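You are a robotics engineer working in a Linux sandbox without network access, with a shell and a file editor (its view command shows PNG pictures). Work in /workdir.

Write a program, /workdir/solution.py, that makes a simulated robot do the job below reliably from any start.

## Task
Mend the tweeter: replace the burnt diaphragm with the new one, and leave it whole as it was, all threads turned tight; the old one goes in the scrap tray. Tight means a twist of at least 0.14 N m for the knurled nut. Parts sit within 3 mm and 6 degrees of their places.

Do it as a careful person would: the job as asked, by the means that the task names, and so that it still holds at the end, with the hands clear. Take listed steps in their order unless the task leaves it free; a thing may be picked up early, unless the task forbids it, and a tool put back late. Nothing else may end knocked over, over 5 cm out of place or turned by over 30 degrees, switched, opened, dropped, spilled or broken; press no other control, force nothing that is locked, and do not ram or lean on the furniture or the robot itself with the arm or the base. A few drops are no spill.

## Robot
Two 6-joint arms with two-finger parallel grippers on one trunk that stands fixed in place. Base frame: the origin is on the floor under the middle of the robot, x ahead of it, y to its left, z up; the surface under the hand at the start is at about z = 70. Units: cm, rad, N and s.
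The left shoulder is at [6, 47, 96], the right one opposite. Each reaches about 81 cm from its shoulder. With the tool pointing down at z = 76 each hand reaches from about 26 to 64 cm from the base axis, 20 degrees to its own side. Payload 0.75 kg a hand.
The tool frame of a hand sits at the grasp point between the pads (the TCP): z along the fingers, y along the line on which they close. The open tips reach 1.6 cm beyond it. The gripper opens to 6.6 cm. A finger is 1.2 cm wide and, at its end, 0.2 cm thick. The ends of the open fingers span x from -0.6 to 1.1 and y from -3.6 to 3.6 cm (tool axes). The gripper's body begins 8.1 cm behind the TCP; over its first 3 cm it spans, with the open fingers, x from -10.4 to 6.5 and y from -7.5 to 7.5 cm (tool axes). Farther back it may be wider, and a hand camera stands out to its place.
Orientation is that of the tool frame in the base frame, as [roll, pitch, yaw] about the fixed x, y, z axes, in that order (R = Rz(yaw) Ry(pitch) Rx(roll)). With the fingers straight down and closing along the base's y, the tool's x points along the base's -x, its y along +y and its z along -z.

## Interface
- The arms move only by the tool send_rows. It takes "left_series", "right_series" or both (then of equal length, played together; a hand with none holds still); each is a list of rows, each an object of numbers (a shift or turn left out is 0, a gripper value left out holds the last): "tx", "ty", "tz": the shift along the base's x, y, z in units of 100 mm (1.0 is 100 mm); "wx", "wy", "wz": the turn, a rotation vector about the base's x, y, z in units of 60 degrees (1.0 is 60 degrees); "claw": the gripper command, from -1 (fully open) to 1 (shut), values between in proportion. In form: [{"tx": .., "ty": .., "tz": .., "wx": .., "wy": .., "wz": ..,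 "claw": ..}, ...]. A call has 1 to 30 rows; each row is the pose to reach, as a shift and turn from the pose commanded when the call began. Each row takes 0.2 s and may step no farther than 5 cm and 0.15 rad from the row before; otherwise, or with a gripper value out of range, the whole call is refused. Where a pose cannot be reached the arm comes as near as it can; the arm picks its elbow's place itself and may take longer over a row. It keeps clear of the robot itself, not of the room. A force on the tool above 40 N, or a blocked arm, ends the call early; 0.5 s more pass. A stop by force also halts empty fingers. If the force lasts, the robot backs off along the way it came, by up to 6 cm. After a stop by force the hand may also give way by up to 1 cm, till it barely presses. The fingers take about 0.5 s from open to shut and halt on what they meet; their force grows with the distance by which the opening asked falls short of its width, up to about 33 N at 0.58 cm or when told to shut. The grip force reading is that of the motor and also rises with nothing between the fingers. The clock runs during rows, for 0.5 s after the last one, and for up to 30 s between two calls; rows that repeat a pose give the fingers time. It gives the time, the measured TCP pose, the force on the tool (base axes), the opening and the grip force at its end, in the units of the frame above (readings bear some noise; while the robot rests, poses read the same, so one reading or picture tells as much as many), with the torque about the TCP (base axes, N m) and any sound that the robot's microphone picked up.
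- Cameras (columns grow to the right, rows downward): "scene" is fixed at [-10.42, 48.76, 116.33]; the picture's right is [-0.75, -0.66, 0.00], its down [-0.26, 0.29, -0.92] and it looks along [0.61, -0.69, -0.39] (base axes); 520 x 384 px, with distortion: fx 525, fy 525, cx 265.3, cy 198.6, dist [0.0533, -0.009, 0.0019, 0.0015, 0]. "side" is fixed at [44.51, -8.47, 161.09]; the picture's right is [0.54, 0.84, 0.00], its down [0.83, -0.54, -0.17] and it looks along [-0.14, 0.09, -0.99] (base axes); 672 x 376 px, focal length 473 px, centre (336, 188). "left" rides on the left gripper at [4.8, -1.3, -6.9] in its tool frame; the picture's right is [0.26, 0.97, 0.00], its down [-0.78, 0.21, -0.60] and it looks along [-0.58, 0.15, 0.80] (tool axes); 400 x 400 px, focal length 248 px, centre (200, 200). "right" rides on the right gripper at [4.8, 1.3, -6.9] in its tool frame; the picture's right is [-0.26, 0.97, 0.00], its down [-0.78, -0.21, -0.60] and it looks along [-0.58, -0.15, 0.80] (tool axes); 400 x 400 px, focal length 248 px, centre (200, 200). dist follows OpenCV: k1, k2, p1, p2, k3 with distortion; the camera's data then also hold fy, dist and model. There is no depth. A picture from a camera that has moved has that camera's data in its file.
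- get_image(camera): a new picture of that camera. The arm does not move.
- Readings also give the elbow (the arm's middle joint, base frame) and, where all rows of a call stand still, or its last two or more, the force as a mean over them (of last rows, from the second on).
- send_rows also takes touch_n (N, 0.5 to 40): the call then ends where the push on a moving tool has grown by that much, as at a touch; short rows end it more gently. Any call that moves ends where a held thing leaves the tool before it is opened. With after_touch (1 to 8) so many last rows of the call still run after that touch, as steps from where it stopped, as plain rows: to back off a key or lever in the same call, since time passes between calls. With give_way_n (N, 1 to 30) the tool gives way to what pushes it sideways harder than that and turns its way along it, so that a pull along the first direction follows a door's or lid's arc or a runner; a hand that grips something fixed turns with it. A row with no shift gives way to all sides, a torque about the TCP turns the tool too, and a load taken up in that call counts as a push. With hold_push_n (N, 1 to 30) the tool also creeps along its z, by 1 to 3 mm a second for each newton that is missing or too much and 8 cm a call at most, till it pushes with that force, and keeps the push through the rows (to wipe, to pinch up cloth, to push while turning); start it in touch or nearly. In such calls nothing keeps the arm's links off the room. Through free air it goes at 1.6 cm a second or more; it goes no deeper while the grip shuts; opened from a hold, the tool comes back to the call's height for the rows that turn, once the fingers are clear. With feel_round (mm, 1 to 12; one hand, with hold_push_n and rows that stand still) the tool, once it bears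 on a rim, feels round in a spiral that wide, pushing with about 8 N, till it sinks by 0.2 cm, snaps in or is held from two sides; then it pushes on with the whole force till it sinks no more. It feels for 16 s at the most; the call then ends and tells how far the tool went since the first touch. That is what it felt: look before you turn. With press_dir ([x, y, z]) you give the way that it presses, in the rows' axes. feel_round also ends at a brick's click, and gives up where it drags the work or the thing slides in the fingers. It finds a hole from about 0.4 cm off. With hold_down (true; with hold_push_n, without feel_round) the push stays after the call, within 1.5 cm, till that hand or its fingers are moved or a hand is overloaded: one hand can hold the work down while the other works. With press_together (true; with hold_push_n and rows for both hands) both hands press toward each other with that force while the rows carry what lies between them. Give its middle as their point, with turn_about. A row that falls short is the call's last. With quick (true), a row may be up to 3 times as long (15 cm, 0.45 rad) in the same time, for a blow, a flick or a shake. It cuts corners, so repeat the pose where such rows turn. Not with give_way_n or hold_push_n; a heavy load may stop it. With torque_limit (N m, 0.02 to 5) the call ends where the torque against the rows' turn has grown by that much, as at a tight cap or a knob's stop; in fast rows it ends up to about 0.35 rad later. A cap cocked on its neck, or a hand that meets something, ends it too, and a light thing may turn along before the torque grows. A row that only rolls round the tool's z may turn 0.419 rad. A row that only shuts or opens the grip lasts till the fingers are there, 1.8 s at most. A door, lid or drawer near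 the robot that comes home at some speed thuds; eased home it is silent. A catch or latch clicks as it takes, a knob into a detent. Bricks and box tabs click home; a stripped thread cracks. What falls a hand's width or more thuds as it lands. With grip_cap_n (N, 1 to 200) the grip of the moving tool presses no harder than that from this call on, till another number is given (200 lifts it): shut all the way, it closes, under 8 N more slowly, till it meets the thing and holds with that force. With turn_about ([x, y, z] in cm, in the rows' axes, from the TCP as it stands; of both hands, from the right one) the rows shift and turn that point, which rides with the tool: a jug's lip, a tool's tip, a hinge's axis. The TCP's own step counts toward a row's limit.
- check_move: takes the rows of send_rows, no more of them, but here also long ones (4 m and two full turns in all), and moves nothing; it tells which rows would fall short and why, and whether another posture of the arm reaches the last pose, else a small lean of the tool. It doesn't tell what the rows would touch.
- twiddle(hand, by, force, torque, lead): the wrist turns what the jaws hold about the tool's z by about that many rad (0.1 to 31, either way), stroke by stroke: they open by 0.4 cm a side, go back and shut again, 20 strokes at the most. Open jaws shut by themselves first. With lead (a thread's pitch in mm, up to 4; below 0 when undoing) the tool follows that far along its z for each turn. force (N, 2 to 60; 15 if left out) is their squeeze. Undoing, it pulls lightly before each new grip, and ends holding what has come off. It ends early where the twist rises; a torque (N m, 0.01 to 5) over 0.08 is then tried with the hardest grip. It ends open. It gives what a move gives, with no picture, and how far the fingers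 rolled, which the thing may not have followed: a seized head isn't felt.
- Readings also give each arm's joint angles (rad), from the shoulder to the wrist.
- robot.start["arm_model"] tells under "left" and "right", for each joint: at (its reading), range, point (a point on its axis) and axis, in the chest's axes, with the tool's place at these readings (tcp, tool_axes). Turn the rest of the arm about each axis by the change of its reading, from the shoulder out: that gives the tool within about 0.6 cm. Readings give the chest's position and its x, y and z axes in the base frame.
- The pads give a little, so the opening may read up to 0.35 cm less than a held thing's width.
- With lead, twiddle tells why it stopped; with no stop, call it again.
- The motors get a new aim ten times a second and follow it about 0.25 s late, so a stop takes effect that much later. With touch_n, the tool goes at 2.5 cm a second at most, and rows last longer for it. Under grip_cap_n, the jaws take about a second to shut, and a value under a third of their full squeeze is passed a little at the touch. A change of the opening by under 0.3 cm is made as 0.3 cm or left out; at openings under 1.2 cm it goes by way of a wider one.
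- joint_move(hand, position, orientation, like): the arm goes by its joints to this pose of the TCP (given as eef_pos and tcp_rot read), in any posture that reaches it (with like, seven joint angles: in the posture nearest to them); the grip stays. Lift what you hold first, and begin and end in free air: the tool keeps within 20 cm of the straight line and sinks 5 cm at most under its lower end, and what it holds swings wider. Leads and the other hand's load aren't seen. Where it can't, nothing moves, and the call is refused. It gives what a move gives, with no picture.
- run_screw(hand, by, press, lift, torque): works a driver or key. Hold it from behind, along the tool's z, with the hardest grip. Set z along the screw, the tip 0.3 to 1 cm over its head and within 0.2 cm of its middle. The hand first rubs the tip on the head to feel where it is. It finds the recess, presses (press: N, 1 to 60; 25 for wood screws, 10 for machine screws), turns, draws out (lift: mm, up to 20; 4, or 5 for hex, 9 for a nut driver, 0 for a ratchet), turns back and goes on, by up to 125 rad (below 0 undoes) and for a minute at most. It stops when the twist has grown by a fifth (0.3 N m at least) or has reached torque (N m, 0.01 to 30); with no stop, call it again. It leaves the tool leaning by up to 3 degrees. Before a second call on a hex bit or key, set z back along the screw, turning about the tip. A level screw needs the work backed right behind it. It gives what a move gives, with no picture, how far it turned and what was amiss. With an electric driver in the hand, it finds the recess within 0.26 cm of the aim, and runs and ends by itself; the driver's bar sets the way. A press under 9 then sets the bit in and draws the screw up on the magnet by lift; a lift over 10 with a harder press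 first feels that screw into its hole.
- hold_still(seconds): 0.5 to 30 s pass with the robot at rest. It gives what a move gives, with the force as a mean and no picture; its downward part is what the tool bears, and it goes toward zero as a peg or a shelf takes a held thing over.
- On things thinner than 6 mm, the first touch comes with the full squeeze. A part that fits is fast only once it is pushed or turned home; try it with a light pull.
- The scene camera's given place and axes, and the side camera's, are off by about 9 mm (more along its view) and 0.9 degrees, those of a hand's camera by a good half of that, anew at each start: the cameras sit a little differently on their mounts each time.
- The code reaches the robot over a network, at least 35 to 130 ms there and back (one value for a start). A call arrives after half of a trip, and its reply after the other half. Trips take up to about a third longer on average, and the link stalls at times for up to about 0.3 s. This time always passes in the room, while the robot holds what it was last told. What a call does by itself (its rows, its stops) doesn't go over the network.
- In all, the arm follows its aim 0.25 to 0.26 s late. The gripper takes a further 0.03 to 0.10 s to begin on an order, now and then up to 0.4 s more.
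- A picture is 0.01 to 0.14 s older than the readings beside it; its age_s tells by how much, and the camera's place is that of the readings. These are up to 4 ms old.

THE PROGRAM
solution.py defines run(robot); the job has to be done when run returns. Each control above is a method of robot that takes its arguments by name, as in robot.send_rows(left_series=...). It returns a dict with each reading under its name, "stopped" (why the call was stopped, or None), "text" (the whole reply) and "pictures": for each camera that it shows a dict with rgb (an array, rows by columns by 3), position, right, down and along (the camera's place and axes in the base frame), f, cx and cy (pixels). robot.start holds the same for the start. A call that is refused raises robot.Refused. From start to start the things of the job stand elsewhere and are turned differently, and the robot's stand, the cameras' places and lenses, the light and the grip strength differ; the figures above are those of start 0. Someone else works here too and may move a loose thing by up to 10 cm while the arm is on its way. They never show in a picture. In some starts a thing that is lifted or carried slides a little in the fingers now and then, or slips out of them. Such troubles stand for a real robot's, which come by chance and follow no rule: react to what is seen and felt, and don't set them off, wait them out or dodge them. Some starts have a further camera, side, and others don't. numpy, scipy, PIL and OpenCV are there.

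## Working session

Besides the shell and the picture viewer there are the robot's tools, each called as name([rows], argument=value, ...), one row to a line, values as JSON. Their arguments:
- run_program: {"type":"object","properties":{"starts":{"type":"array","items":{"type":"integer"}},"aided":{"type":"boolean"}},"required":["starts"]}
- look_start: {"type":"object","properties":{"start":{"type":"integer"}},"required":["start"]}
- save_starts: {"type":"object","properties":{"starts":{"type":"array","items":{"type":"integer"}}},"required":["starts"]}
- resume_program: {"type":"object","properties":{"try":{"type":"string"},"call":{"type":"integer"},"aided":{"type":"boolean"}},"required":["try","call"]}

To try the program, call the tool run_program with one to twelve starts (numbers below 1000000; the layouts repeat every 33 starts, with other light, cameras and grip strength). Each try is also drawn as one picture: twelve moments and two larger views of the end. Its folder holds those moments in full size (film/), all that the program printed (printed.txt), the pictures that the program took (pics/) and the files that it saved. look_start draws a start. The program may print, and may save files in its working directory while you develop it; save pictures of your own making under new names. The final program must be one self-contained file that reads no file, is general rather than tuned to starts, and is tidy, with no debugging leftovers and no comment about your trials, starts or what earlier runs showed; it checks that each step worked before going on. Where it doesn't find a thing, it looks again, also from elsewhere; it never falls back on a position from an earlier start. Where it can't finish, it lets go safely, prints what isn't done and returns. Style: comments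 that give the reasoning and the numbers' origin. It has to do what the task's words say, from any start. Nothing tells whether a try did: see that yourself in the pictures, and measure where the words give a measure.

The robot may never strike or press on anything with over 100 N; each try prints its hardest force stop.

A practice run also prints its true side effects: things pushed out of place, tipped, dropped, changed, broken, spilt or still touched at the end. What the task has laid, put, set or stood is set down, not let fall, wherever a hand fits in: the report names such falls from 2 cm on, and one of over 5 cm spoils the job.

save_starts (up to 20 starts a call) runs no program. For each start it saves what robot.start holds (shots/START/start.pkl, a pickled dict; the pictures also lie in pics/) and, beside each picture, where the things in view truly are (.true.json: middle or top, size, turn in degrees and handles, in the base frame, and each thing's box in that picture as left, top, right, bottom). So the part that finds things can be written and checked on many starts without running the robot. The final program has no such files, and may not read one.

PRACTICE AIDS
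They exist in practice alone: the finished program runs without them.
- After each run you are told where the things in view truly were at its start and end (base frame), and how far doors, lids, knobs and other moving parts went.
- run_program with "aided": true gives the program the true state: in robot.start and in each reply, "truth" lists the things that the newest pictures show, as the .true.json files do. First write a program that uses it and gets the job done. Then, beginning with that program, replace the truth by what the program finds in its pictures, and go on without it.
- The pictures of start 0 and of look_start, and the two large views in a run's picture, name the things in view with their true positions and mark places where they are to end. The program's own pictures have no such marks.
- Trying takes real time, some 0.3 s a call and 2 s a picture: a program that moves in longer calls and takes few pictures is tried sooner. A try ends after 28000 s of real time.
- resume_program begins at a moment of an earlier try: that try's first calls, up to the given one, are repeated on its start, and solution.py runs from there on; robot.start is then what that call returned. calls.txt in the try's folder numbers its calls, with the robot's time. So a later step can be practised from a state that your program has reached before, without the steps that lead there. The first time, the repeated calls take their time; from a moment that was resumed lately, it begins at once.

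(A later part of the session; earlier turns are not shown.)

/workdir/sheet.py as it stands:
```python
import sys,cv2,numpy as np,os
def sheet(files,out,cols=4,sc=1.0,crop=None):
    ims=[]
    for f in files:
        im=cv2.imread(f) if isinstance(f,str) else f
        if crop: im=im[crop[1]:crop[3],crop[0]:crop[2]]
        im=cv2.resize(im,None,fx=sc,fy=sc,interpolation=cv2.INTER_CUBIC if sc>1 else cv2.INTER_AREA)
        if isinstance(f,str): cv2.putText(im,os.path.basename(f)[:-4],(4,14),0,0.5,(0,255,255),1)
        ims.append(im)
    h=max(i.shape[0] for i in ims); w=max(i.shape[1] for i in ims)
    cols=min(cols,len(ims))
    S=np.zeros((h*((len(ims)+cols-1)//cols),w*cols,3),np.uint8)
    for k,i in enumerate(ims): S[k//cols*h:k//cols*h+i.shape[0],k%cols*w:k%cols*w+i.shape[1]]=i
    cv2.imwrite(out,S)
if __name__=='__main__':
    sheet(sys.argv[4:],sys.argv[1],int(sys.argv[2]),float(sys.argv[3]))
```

```bash
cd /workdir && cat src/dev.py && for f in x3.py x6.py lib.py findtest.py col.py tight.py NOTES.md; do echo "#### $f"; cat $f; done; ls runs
```

```text
# ---- development wrapper
import pickle, time, os, base64, copy, traceback
np.set_printoptions(precision=2,suppress=True,linewidth=200)
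DEV=dict(pics=[],calls=[],n=0,truth={},checkpoints={})
import builtins
LOG=open('log.txt','w') if __name__!='__main__' else None
def print(*a):
    builtins.print(*a,file=LOG,flush=True)
    if not str(a[0]).startswith(('  ','#','=','fingers')): builtins.print(*a)
class Proxy:
    def __init__(s,r): s.r=r; s.start=r.start; s.note(r.start)
    def note(s,o):
        seen={}
        for t in o.get('truth') or []:
            if 'centre' in t: seen.setdefault(t['name'],[]).append(t)
        DEV['truth'].update(seen); DEV['time']=o.get('time') or DEV.get('time'); DEV['fresh']=set(seen)
    def __getattr__(s,name):
        f=getattr(s.r,name)
        def g(**k):
            o=f(**k); DEV['n']+=1; s.note(o)
            if name!='get_image':
                if o.get('stopped'): print(f'   #{DEV["n"]} t={o["time"]} STOPPED',o['stopped'][:150])
                snd=[l for l in o['text'].split('\n') if 'sound' in l.lower() or 'hear' in l.lower() or 'microph' in l.lower()]
                if snd: print(f'   #{DEV["n"]} t={o["time"]} SOUND',snd)
            return o
        return g
def true_pose(thing,near=None):
    T=DEV['truth']; n={'cover':'black back cover'}.get(thing.name,'knurled nut' if 'nut' in thing.name else thing.name)
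    if n not in T or 'driver magnet' not in T: return None
    m=T['driver magnet'][0]; M=flat(*m['centre'][:2],71.2,np.radians(m['yaw']+90))
    c=[(inv(M)@flat(*t['centre'][:2],t['centre'][2]-t['size'][2]/2,np.radians(t['yaw']+90)),t['tilt']) for t in T[n]]
    return min(c,key=lambda x:np.linalg.norm((x[0]-near)[:3,3])) if near is not None else c[0]
def fmt(T): return f"{T[:3,3]} y{np.degrees(yaw_of(T)):.1f} t{np.degrees(tilt_of(T)):.1f}"
def versus(thing,T):
    t=true_pose(thing,T)
    return '' if t is None else f" true {t[0][:3,3]} y{np.degrees(yaw_of(t[0])):.0f} t{t[1]}"
def rd(A):
    r=A.reply; s=A.side
    return f"tool {A.tool()[:3,3]} w{A.width} g{r[s+'_grip_force']} F{r[s+'_wrist_force']} M{r[s+'_wrist_torque']} lag{np.round(1000*(A.aim-A.q)).astype(int)}"
def near_nut(A):
    t=true_pose(DEV['job'].room.nuts[0],A.tool())
    return '' if t is None else f"nut {t[0][:3,3]} y{np.degrees(yaw_of(t[0])):.0f} t{t[1]}"+('' if 'knurled nut' in DEV['fresh'] else ' stale')
def hd(): return f"#{DEV['n']} t={DEV['time']}"
def patch(cls,name):
    def deco(f):
        old=getattr(cls,name,None); setattr(cls,name,lambda s,*a,**k:f(old,s,*a,**k))
    return deco
@patch(Arm,'picture')
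def _(old,s):
    p=old(s); p.fits=[]; p.id=len(DEV['pics'])
    DEV['pics'].append(dict(rgb=p.rgb,side=s.side,q=s.q.copy(),state=s.state.copy(),cov=s.covariance.copy(),width=s.width,camera=p.camera.copy(),mount=s.mount(),fits=p.fits,t=s.reply['time'],call=DEV['n'],truth=copy.deepcopy(DEV['truth']),
        things=[(t.name,t.place,None if t.pose is None else t.pose.copy()) for t in DEV['job'].room.things],f=p.f,centre=p.centre))
    return p
@patch(Picture,'fit')
def _(old,s,model,prior,cov,hidden=None,*a,**k):
    f=old(s,model,prior,cov,hidden,*a,**k)
    if hasattr(s,'fits'): s.fits.append(dict(name=getattr(model,'__name__','?'),T=f.pose,prior=prior,cov=cov,share=f.share,count=f.count,px=s.trace(model,f.pose,hidden)[0].astype(np.float32)))
    return f
@patch(Arm,'play')
def _(old,s,aims,claw=None,**k):
    r=old(s,aims,claw,**k)
    DEV['calls'].append(dict(side=s.side,t=s.reply['time'],q=s.q.copy(),aim=s.aim.copy(),tool=s.tool(),width=s.width,n=len(aims),learned=s.learned.copy(),call=DEV['n']))
    return r
@patch(Arm,'roll')
def _(old,s,*a,**k):
    r=old(s,*a,**k); print(f'   {hd()} roll {s.rolled():.3f}',rd(s),near_nut(s)); return r
@patch(Arm,'reset_command')
def _(old,s,*a,**k):
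    b=s.tool(); r=old(s,*a,**k); print(f'   {hd()} reset moved {(s.tool()-b)[:3,3]}',rd(s)); return r
@patch(Arm,'sink')
def _(old,s,*a,**k):
    r=old(s,*a,**k); print(f'   {hd()} sink {a[0]:.2f}',rd(s)); return r
@patch(Arm,'move')
def _(old,s,*a,**k):
    r=old(s,*a,**k)
    if not k.get('free',True): print(f'   {hd()} push to {a[-1][:3,3]}',rd(s))
    return r
@patch(Arm,'rest')
def _(old,s,w=None,**k):
    r=old(s,w,**k)
    if w==0: print(f'   {hd()} shut',rd(s))
    return r
@patch(Arm,'see_magnet')
def _(old,s,picture,solids):
    c=s.camera(); f=old(s,picture,solids)
    if f is None:
        if picture.fits: print(f'   {hd()} pic {picture.id} {s.side[0]} magnet not seen',[(round(x["share"],2),x['count']) for x in picture.fits if x['name']=='magnet_edges'])
    else:
        d=picture.camera@inv(c); DEV['pics'][picture.id]['camera']=picture.camera.copy()
        print(f'   {hd()} pic {picture.id} {s.side[0]} magnet {f.share:.2f}/{f.count} innov mm',np.round(10*(apply(d,s.tool()[:3,3])-s.tool()[:3,3]),1),'deg',np.round(np.degrees(turn_vector(d[:3,:3])),1))
    return f
@patch(Arm,'settle')
def _(old,s,goal,point=(0,0,TIP),*a,**k):
    n=DEV['n']; r=old(s,goal,point,*a,**k); point=np.array(point,float); m=s.miss(s.within_reach(goal,apply(goal,point)),point,k.get('landing'))
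    if DEV['n']>n: print(f'   {hd()} settle {r} calls {DEV["n"]-n} miss mm',np.round(10*m[3:],1),'deg',np.round(np.degrees(m[:3]),1))
    return r
@patch(Job,'measure')
def _(old,s,arm,picture,thing,expected,*a,**k):
    n=len(picture.fits); T=old(s,arm,picture,thing,expected,*a,**k)
    print(f'   {hd()} pic {picture.id} {thing.name} ({thing.place})',' '.join(f"{x['share']:.2f}/{x['count']}" for x in picture.fits[n:]),'NOT SEEN at '+fmt(expected) if T is None else fmt(T)+f' d{(T-expected)[:3,3]}',versus(thing,expected))
    return T
@patch(Room,'plan')
def _(old,s,arms,thing,place):
    r=old(s,arms,thing,place); print(f'{hd()} PLAN {thing.name} {place}: {r[0].side} grasp yaw {np.degrees(yaw_of(thing.pose@r[1])):.0f} lean {180-np.degrees(tilt_of(r[1])):.0f} -> {fmt(r[2])} {r[3]}'); return r
def checkpoint(job,k):
    for a in job.arms: a.robot=None; a.reply={x:y for x,y in a.reply.items() if x!='pictures'}
    rb=job.robot; job.robot=None
    def plain(o): return {x:y for x,y in o.__dict__.items() if x not in('chain','kind','arm')}
    DEV['checkpoints'][k]=copy.deepcopy(dict(k=k,n=DEV['n'],truth=DEV['truth'],arms=[plain(a) for a in job.arms],things=[plain(t) for t in job.room.things],working=job.working and job.arms.index(job.working),
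        extra={x:y for x,y in job.__dict__.items() if x not in('robot','arms','room','working')},start={x:y for x,y in rb.start.items() if x!='pictures'}))
    job.robot=rb
    for a in job.arms: a.robot=rb
    print(f'=== checkpoint {k} at call {DEV["n"]} t={DEV["time"]}')
def restore(robot):
    c=pickle.loads(base64.b64decode(RESUME)); robot.start=c['start']; job=Job(robot); DEV['n']=c['n']; DEV['truth']={**c['truth'],**DEV['truth']}
    for a,d in zip(job.arms,c['arms']): a.__dict__.update(d); a.robot=robot
    for t,d in zip(job.room.things,c['things']): t.__dict__.update(d)
    job.__dict__.update(c['extra']); job.working=None if c['working'] is None else job.arms[c['working']]
    return job,c['k']
#### x3.py
@patch(Job,'locate')
def _(old,s,arm):
    c=np.array(DEV['truth']['driver magnet'][0]['centre']); c[2]=71.2
    arm.state[6:9]=-c; arm.covariance[6,6]=arm.covariance[7,7]=1
    s.take_turn(arm)
    for w,p,yaw in ((6.6,(31,8*arm.sign,99),-.25*arm.sign),(2.6,(31,8*arm.sign,99),-.25*arm.sign)):
        arm.move(arm.base()@downward(p,yaw),claw=claw_for(w)); pic=arm.picture(); f=arm.see_fingers(pic); print('fingers',f and f.share)
    pic.camera=arm.camera(); arm.see_magnet(pic,s.room.solids(magnet=False))
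@patch(Job,'find')
def _(old,s,thing):
    arm=s.working; s.view(arm,(-2,14*arm.sign,0),22,0.0) if thing not in (s.room.tray,s.room.new) else None
    T=true_pose(thing)[0]; thing.lies(flat(*T[:2,3],0,yaw_of(T)),ASIDE)
def run(robot):
    robot=Proxy(robot)
    try:
        if RESUME: job,first=restore(robot); DEV['job']=job
        else: job=DEV['job']=Job(robot); job.survey(); first=0
        for k,(thing,place) in list(enumerate(job.steps()))[first:LAST]:
            checkpoint(job,k); job.bring(thing,place)
        checkpoint(job,LAST)
    except Exception: print(traceback.format_exc()[-900:])
    finally: DEV.pop('job',0); pickle.dump(DEV,open('dev.pkl','wb'))
#### x6.py
def run(robot):
    robot=Proxy(robot)
    try:
        job=DEV['job']=Job(robot)
        for arm in job.arms: arm.reset_command(job.home(arm))
        for arm in job.arms:
            job.take_turn(arm)
            p=(31,6*arm.sign,99); T=turned(downward(p,-.25*arm.sign),(0,-.2,0),p)
            for w in (2.6,6.6):
                arm.move(T,claw=claw_for(w),speed=3.5); pic=arm.picture(); f=arm.see_fingers(pic); print('fingers',f and f.share)
            c=np.array(DEV['truth']['driver magnet'][0]['centre']); c[2]=71.2
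            arm.state[6:9]=-c; arm.covariance[6,6]=arm.covariance[7,7]=1
            pic.camera=arm.camera(); arm.see_magnet(pic,job.room.solids(magnet=False))
            job.view(arm,(-3,8*arm.sign,0),32,-.25*arm.sign)
            for height, yaw, width in ((14, 0.0, 3.3), (8, 1.2 * arm.sign, 6.6), (8, -0.9 * arm.sign, 5.9)):
                job.view(arm, (0, 0, 4), height, yaw, width)
            job.view(arm,(-3,8*arm.sign,0),32,-.25*arm.sign,6.6)
    except Exception: print(traceback.format_exc()[-900:])
    finally: DEV.pop('job',0); pickle.dump(DEV,open('dev.pkl','wb'))
#### lib.py
import pickle,json,glob,sys,time,numpy as np
for f in sorted(glob.glob('/workdir/src/[a-g]_*.py')): exec(open(f).read())
from sheet import sheet
np.set_printoptions(precision=2,suppress=True,linewidth=200)
def load(run): return pickle.load(open(glob.glob(f'/workdir/runs/{run}*/dev.pkl')[0],'rb'))
def pic(p):
    P=Picture(dict(rgb=p['rgb'],f=p['f'],cx=p['centre'][0]+.5,cy=p['centre'][1]+.5)); P.camera=p['camera']; return P
def draw(P,sets,sc=2,crop=None,text=''):
    im=cv2.resize(P.rgb[:,:,::-1],None,fx=sc,fy=sc,interpolation=cv2.INTER_CUBIC)
    for k,px in enumerate(sets):
        for u,v in px: cv2.circle(im,(int((u+.5)*sc),int((v+.5)*sc)),1,[(0,255,0),(255,0,255),(255,255,0),(255,0,0)][k%4],-1)
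    if crop is not None: im=np.ascontiguousarray(im[int(crop[1]*sc):int(crop[3]*sc),int(crop[0]*sc):int(crop[2]*sc)])
    cv2.putText(im,text,(4,14),0,.5,(0,255,255),1); return im
#### findtest.py
from col import *
import re
def hid(P,p,solids): return P.mask([apply(inv(p['mount']),s) for s in finger_solids(p['width'])]+[apply(inv(P.camera),s) for s in solids])
src=open('src/c_vision.py').read()
exec(src.replace("found.append((*self.grid[i, j, :2], yaws[k]))","found.append((*self.grid[i, j, :2], yaws[k], scores.max()))"))
for r in sorted(glob.glob('runs/014*')):
    D=load(r[5:]); m=D['truth']['driver magnet'][0]['centre']; out=[]
    for i in (0,1,7,8):
        p=D['pics'][i]; P=pic(p); st=p['state']
        if abs(p['camera'][2,3])<60: 
            A=D['pics'][i-1]['camera']; P.camera=A
        V=TopView(P,hid(P,p,[]),(20,58),(-25,28),73.2); S=V.spots((4.5,4.5),1.0,like_tweeter,V.seen)
        out.append(' '.join(f"({x-m[0]:.1f},{y-m[1]:.1f} {s:.2f})" for x,y,_,s in S[:2]))
    print(r[9:],'|'.join(out))
names={'new diaphragm':'new','scrap tray':'tray','burnt diaphragm':'burnt','black back cover':'cover'}
for r in sorted(glob.glob('runs/01[034]*')):
    D=load(r[5:])
    for i,p in enumerate(D['pics']):
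        if p['camera'][2,3]<27 or p['camera'][2,3]>60 or (r[5:8]=='014' and i not in (6,13)): continue
        P=pic(p); out=[]
        for name in ('new diaphragm','scrap tray','burnt diaphragm','black back cover','knurled nut'):
          for n,T in enumerate(truth(p,name)):
            if T[2,3]>1: continue
            R=Room()
            for t,(nm,place,ps) in zip(R.things,p['things']): t.lies(ps,ASIDE)
            if name=='knurled nut': thing=min(R.nuts,key=lambda t:np.linalg.norm((t.pose-T)[:3,3]))
            else: thing=getattr(R,names[name])
            k=thing.kind
            V=TopView(P,hid(P,p,R.solids([thing]+([] if k.round else [R.tray]),k.height)),(-19,8),(-28,28),k.height)
            S=V.spots(k.half,k.corner,k.colour,(V.grid[...,0]>-12.5)&(abs(V.grid[...,1])<22.5))
            out.append(name[:5]+' '+' '.join(f"({x-T[0,3]:.1f},{y-T[1,3]:.1f},{np.degrees(wrap(w-yaw_of(T),np.pi)):.0f} {s:.2f})" for x,y,w,s in S[:2]))
        print(r[5:],i,p['side'][0],' | '.join(out))
#### col.py
from lib import *
def truth(p,name):
    T=p['truth']; m=T['driver magnet'][0]; M=flat(*m['centre'][:2],71.2,np.radians(m['yaw']+90))
    return [inv(M)@flat(*t['centre'][:2],t['centre'][2]-t['size'][2]/2,np.radians(t['yaw']+90)) for t in T.get(name,[])]
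def sample(P,p,pts):
    px=P.project(apply(inv(P.camera),pts)); ok=P.shows(px,P.mask([apply(inv(p['mount']),s) for s in finger_solids(p['width'])]))
    if ok.sum()<max(3,.6*len(ok)): return None
    c=np.log(cv2.remap(P.smooth,px[ok][None].astype(np.float32),None,cv2.INTER_LINEAR)[0]+8)
    return np.c_[c[:,0]-c[:,1],c[:,2]-c[:,1],c[:,1]]
if __name__=='__main__':
    S={}
    for r in sorted(glob.glob('runs/01[034]*')):
        D=load(r[5:])
        for i,p in enumerate(D['pics']):
            if p['camera'][2,3]<16 or abs(p['state'][8]+71.2)>3: continue
            P=pic(p); g=np.array([(x,y,0) for x in np.arange(-12,7,1.) for y in np.arange(-22,22,1.)])
            px=P.project(apply(inv(P.camera),g)); g=g[P.shows(px,P.mask([apply(inv(p['mount']),s) for s in finger_solids(p['width'])]))]
            if len(g)<200: continue
            w=np.median(sample(P,p,g),axis=0); S.setdefault('wood abs',[]).append(w[None])
            def add(n,pts):
                s=sample(P,p,pts)
                if s is not None: S.setdefault(n,[]).append(s-w)
            add('wood',np.array([(x,y,0) for x in (-11.5,-6.5,6.5) for y in np.arange(-22,22,1.)]))
            add('table',np.array([(-14.5,y,-1.2) for y in np.arange(-10,10,1.)])); add('paper',np.array([(7.85+.53*1,y,1) for y in np.arange(-20,20,1.)]))
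            ring=rounded((2.0,3.6),1.5,.4)[0]; ring=ring[np.abs(ring[:,1])>1.2]
            for n,k in (('new diaphragm',NEW),('burnt diaphragm',BURNT),('black back cover',COVER)):
                for T in truth(p,n):
                    if T[2,3]<1 or k is COVER: add(n,apply(T,lifted(ring,k.height)))
            for T in truth(p,'knurled nut'): add('nut'+(' top' if T[2,3]>1 else ''),apply(T,lifted(circle(.7,12)[0],1.4)))
            for T in truth(p,'scrap tray'): add('tray',apply(flat(*T[:2,3],0,yaw_of(T)),lifted(rounded((4.5,4.5),1,.5)[0],2.8)))
    for n,v in S.items():
        m=np.array([np.median(x,axis=0) for x in v]); a=np.vstack(v)
        print(f'{n:17s} n{len(v):3d} medians min',m.min(0),'max',m.max(0),' px 10%',np.percentile(a,10,axis=0),'50%',np.percentile(a,50,axis=0),'90%',np.percentile(a,90,axis=0))
#### tight.py
import sys,re,glob
for r in sys.argv[1:]:
    f=glob.glob(f'runs/{r}*/log.txt') or glob.glob(f'runs/{r}*/printed.txt')
    L=open(f[0]).read().split('\n'); print('==',r); on=False; out=[]
    for l in L:
        if 'STOPPED' in l or 'checkpoint' in l:
            if out: print('  ',' '.join(out))
            out=[]; on='STOPPED' in l
            if on: print(l[:60])
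        m=re.search(r'roll (\S+) tool \[(.*?)\] w(\S+) g(\S+) .*M\[.*, (\S+)\] lag.*?(?:y(\S+) t|$)',l)
        if on and m and len(out)<22: out.append(f"({float(m[1]):.2f} {'open' if float(m[3])>2.5 else m[5]} {m[6]})" if out else f"[g{m[4]} {m[2]}] ({float(m[1]):.2f} {m[5]} {m[6]})")
#### NOTES.md
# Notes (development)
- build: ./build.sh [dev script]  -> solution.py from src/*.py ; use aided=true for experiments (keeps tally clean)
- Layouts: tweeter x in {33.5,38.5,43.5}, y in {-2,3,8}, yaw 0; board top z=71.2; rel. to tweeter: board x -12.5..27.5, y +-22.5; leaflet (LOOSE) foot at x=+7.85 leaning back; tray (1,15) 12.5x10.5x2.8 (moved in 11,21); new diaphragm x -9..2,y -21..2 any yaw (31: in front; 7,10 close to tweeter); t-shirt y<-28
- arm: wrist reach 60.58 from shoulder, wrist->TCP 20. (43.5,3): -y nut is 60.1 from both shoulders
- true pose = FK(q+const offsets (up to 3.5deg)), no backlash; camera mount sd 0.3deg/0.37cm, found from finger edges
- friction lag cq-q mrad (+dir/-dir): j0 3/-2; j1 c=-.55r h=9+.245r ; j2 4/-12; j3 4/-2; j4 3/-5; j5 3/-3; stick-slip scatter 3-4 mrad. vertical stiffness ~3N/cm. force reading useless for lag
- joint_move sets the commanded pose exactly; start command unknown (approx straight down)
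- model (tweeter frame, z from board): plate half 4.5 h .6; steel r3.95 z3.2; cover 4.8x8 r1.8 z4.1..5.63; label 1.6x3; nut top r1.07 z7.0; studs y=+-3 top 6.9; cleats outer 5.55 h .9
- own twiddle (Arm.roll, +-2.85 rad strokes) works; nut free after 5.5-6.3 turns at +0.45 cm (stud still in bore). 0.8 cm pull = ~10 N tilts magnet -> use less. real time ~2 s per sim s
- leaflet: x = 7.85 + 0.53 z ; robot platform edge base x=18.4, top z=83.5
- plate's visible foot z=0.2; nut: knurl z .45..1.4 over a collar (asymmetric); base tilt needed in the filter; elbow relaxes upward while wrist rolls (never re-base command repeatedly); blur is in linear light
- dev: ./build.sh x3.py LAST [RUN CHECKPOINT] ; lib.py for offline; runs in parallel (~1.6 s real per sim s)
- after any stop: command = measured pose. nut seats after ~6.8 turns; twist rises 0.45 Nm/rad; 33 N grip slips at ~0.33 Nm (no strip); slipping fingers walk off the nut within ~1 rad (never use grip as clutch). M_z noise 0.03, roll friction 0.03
003_start4
004_start13
005_start13
006_start13
007_start2
007_start9
008_start4
009_start4
010_start0
010_start4
011_start0
011_start2
011_start4
012_start4
013_start0
013_start2
013_start4
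014_start1
014_start11
014_start21
014_start3
014_start31
014_start7
```

View /workdir/start0/pics/000_scene.png

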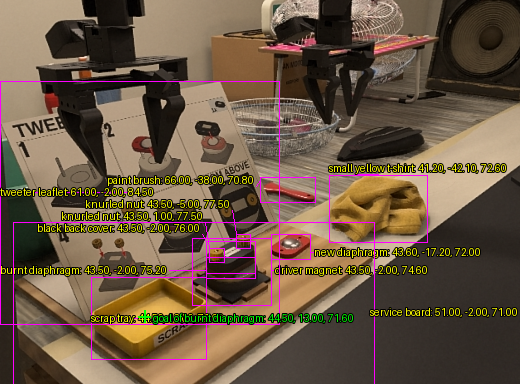

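```bash
cd /workdir && cat show.py && python3 show.py 014_start11 4 1 0 1 2 6 7 8 9 13 -n; cat runs/014_start11/log.txt | cut -c1-170; cat runs/014_start11/calls.txt | head -50
```

```text
import sys,pickle,cv2,numpy as np
from sheet import sheet
# show.py run cols scale ids... [-c x0,y0,x1,y1] [-n]
a=sys.argv[1:]; crop=None; plain='-n' in a
if plain: a.remove('-n')
if '-c' in a: i=a.index('-c'); crop=list(map(int,a[i+1].split(','))); del a[i:i+2]
import glob
D=pickle.load(open(glob.glob('runs/'+a[0]+'*/dev.pkl')[0],'rb')); sc=float(a[2]); ims=[]
for i in map(int,a[3:]):
    p=D['pics'][i]; im=cv2.resize(p['rgb'][:,:,::-1],None,fx=sc,fy=sc,interpolation=cv2.INTER_CUBIC)
    last={f['name']:f for f in p['fits']}
    for k,f in enumerate(last.values()):
        if not plain:
            for u,v in f['px']: cv2.circle(im,(int((u+.5)*sc),int((v+.5)*sc)),1,[(0,255,0),(255,255,0),(255,0,255),(255,0,0)][k%4],-1)
    if crop: im=np.ascontiguousarray(im[int(crop[1]*sc):int(crop[3]*sc),int(crop[0]*sc):int(crop[2]*sc)])
    cv2.putText(im,f"{i%len(D['pics'])} {p['side'][0]} t={p['t']} "+' '.join(f"{n[:3]}{f['share']:.2f}" for n,f in last.items()),(4,14),0,.5,(0,255,255),1); ims.append(im)
sheet(ims,'v/a.png',int(a[1]))
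   #1 t=1.5 reset moved [ -2.78 -16.36  -3.41] tool [ 29.94 -29.9   96.2 ] w6.6 g0.1 F[5.1, 4.0, -0.1] M[-0.05, 0.13, -0.01] lag[ -4 -30   3   0  -5  -2]
   #2 t=3.1 reset moved [-6.09  8.59 -9.22] tool [30.01 29.81 96.23] w6.6 g0.1 F[5.9, -3.6, 0.3] M[0.04, 0.12, 0.04] lag[ -6 -33   7   2  -5  -5]
fingers 0.8472222222222222
fingers 0.9857142857142858
   #6 t=6.7 pic 1 r magnet 1.00/64 innov mm [ 7.3 -6.5  4.7] deg [-1.8  3.3 -0.2]
   #8 t=8.8 pic 2 r magnet 1.00/62 innov mm [ 0.8 -0.1  0.1] deg [-0.1 -0.  -0.2]
   #10 t=11.5 pic 3 r magnet 1.00/66 innov mm [-0.7 -2.2 -1.2] deg [ 0.2 -0.4  0. ]
   #12 t=14.6 pic 4 r magnet 1.00/74 innov mm [-0.4 -0.2 -0.3] deg [ 0.1 -0.3  0. ]
   #14 t=19.0 pic 5 r magnet 1.00/60 innov mm [-0.2  0.   0.1] deg [0.1 0.  0. ]
   #16 t=21.7 pic 6 r magnet 1.00/69 innov mm [-0.6 -0.4 -0.8] deg [-0.1  0.1  0. ]
fingers 0.8472222222222222
fingers 0.9577464788732394
   #21 t=27.6 pic 8 l magnet 1.00/57 innov mm [ 8.  12.4  4.6] deg [ 2.2  1.4 -0.7]
   #23 t=29.9 pic 9 l magnet 1.00/61 innov mm [ 1.6 -0.2 -1. ] deg [0.5 0.2 0.1]
   #25 t=32.1 pic 10 l magnet 1.00/62 innov mm [ 0.5  0.1 -0.8] deg [-0.1 -0.   0.1]
   #27 t=35.1 pic 11 l magnet 1.00/75 innov mm [-0.9 -0.7 -0.8] deg [ 0.2 -0.1 -0. ]
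   #29 t=39.7 pic 12 l magnet 1.00/51 innov mm [ 0.4 -0.3  0.4] deg [-0.2 -0.1  0. ]
   #31 t=42.4 pic 13 l magnet 1.00/66 innov mm [-0.5 -0.   0.2] deg [ 0.1  0.1 -0. ]
1 1.5 s joint_move
2 3.1 s joint_move
3 5.4 s send_rows
4 5.6 s get_image
5 6.7 s send_rows
6 6.8 s get_image
7 8.8 s send_rows
8 9.0 s get_image
9 11.5 s send_rows
10 11.6 s get_image
11 14.6 s send_rows
12 14.7 s get_image
13 19.0 s send_rows
14 19.2 s get_image
15 21.7 s send_rows
16 21.8 s get_image
17 24.1 s send_rows
18 26.4 s send_rows
19 26.6 s get_image
20 27.6 s send_rows
21 27.8 s get_image
22 29.9 s send_rows
23 30.0 s get_image
24 32.1 s send_rows
25 32.2 s get_image
26 35.1 s send_rows
27 35.3 s get_image
28 39.7 s send_rows
29 39.9 s get_image
30 42.4 s send_rows
31 42.5 s get_image
```

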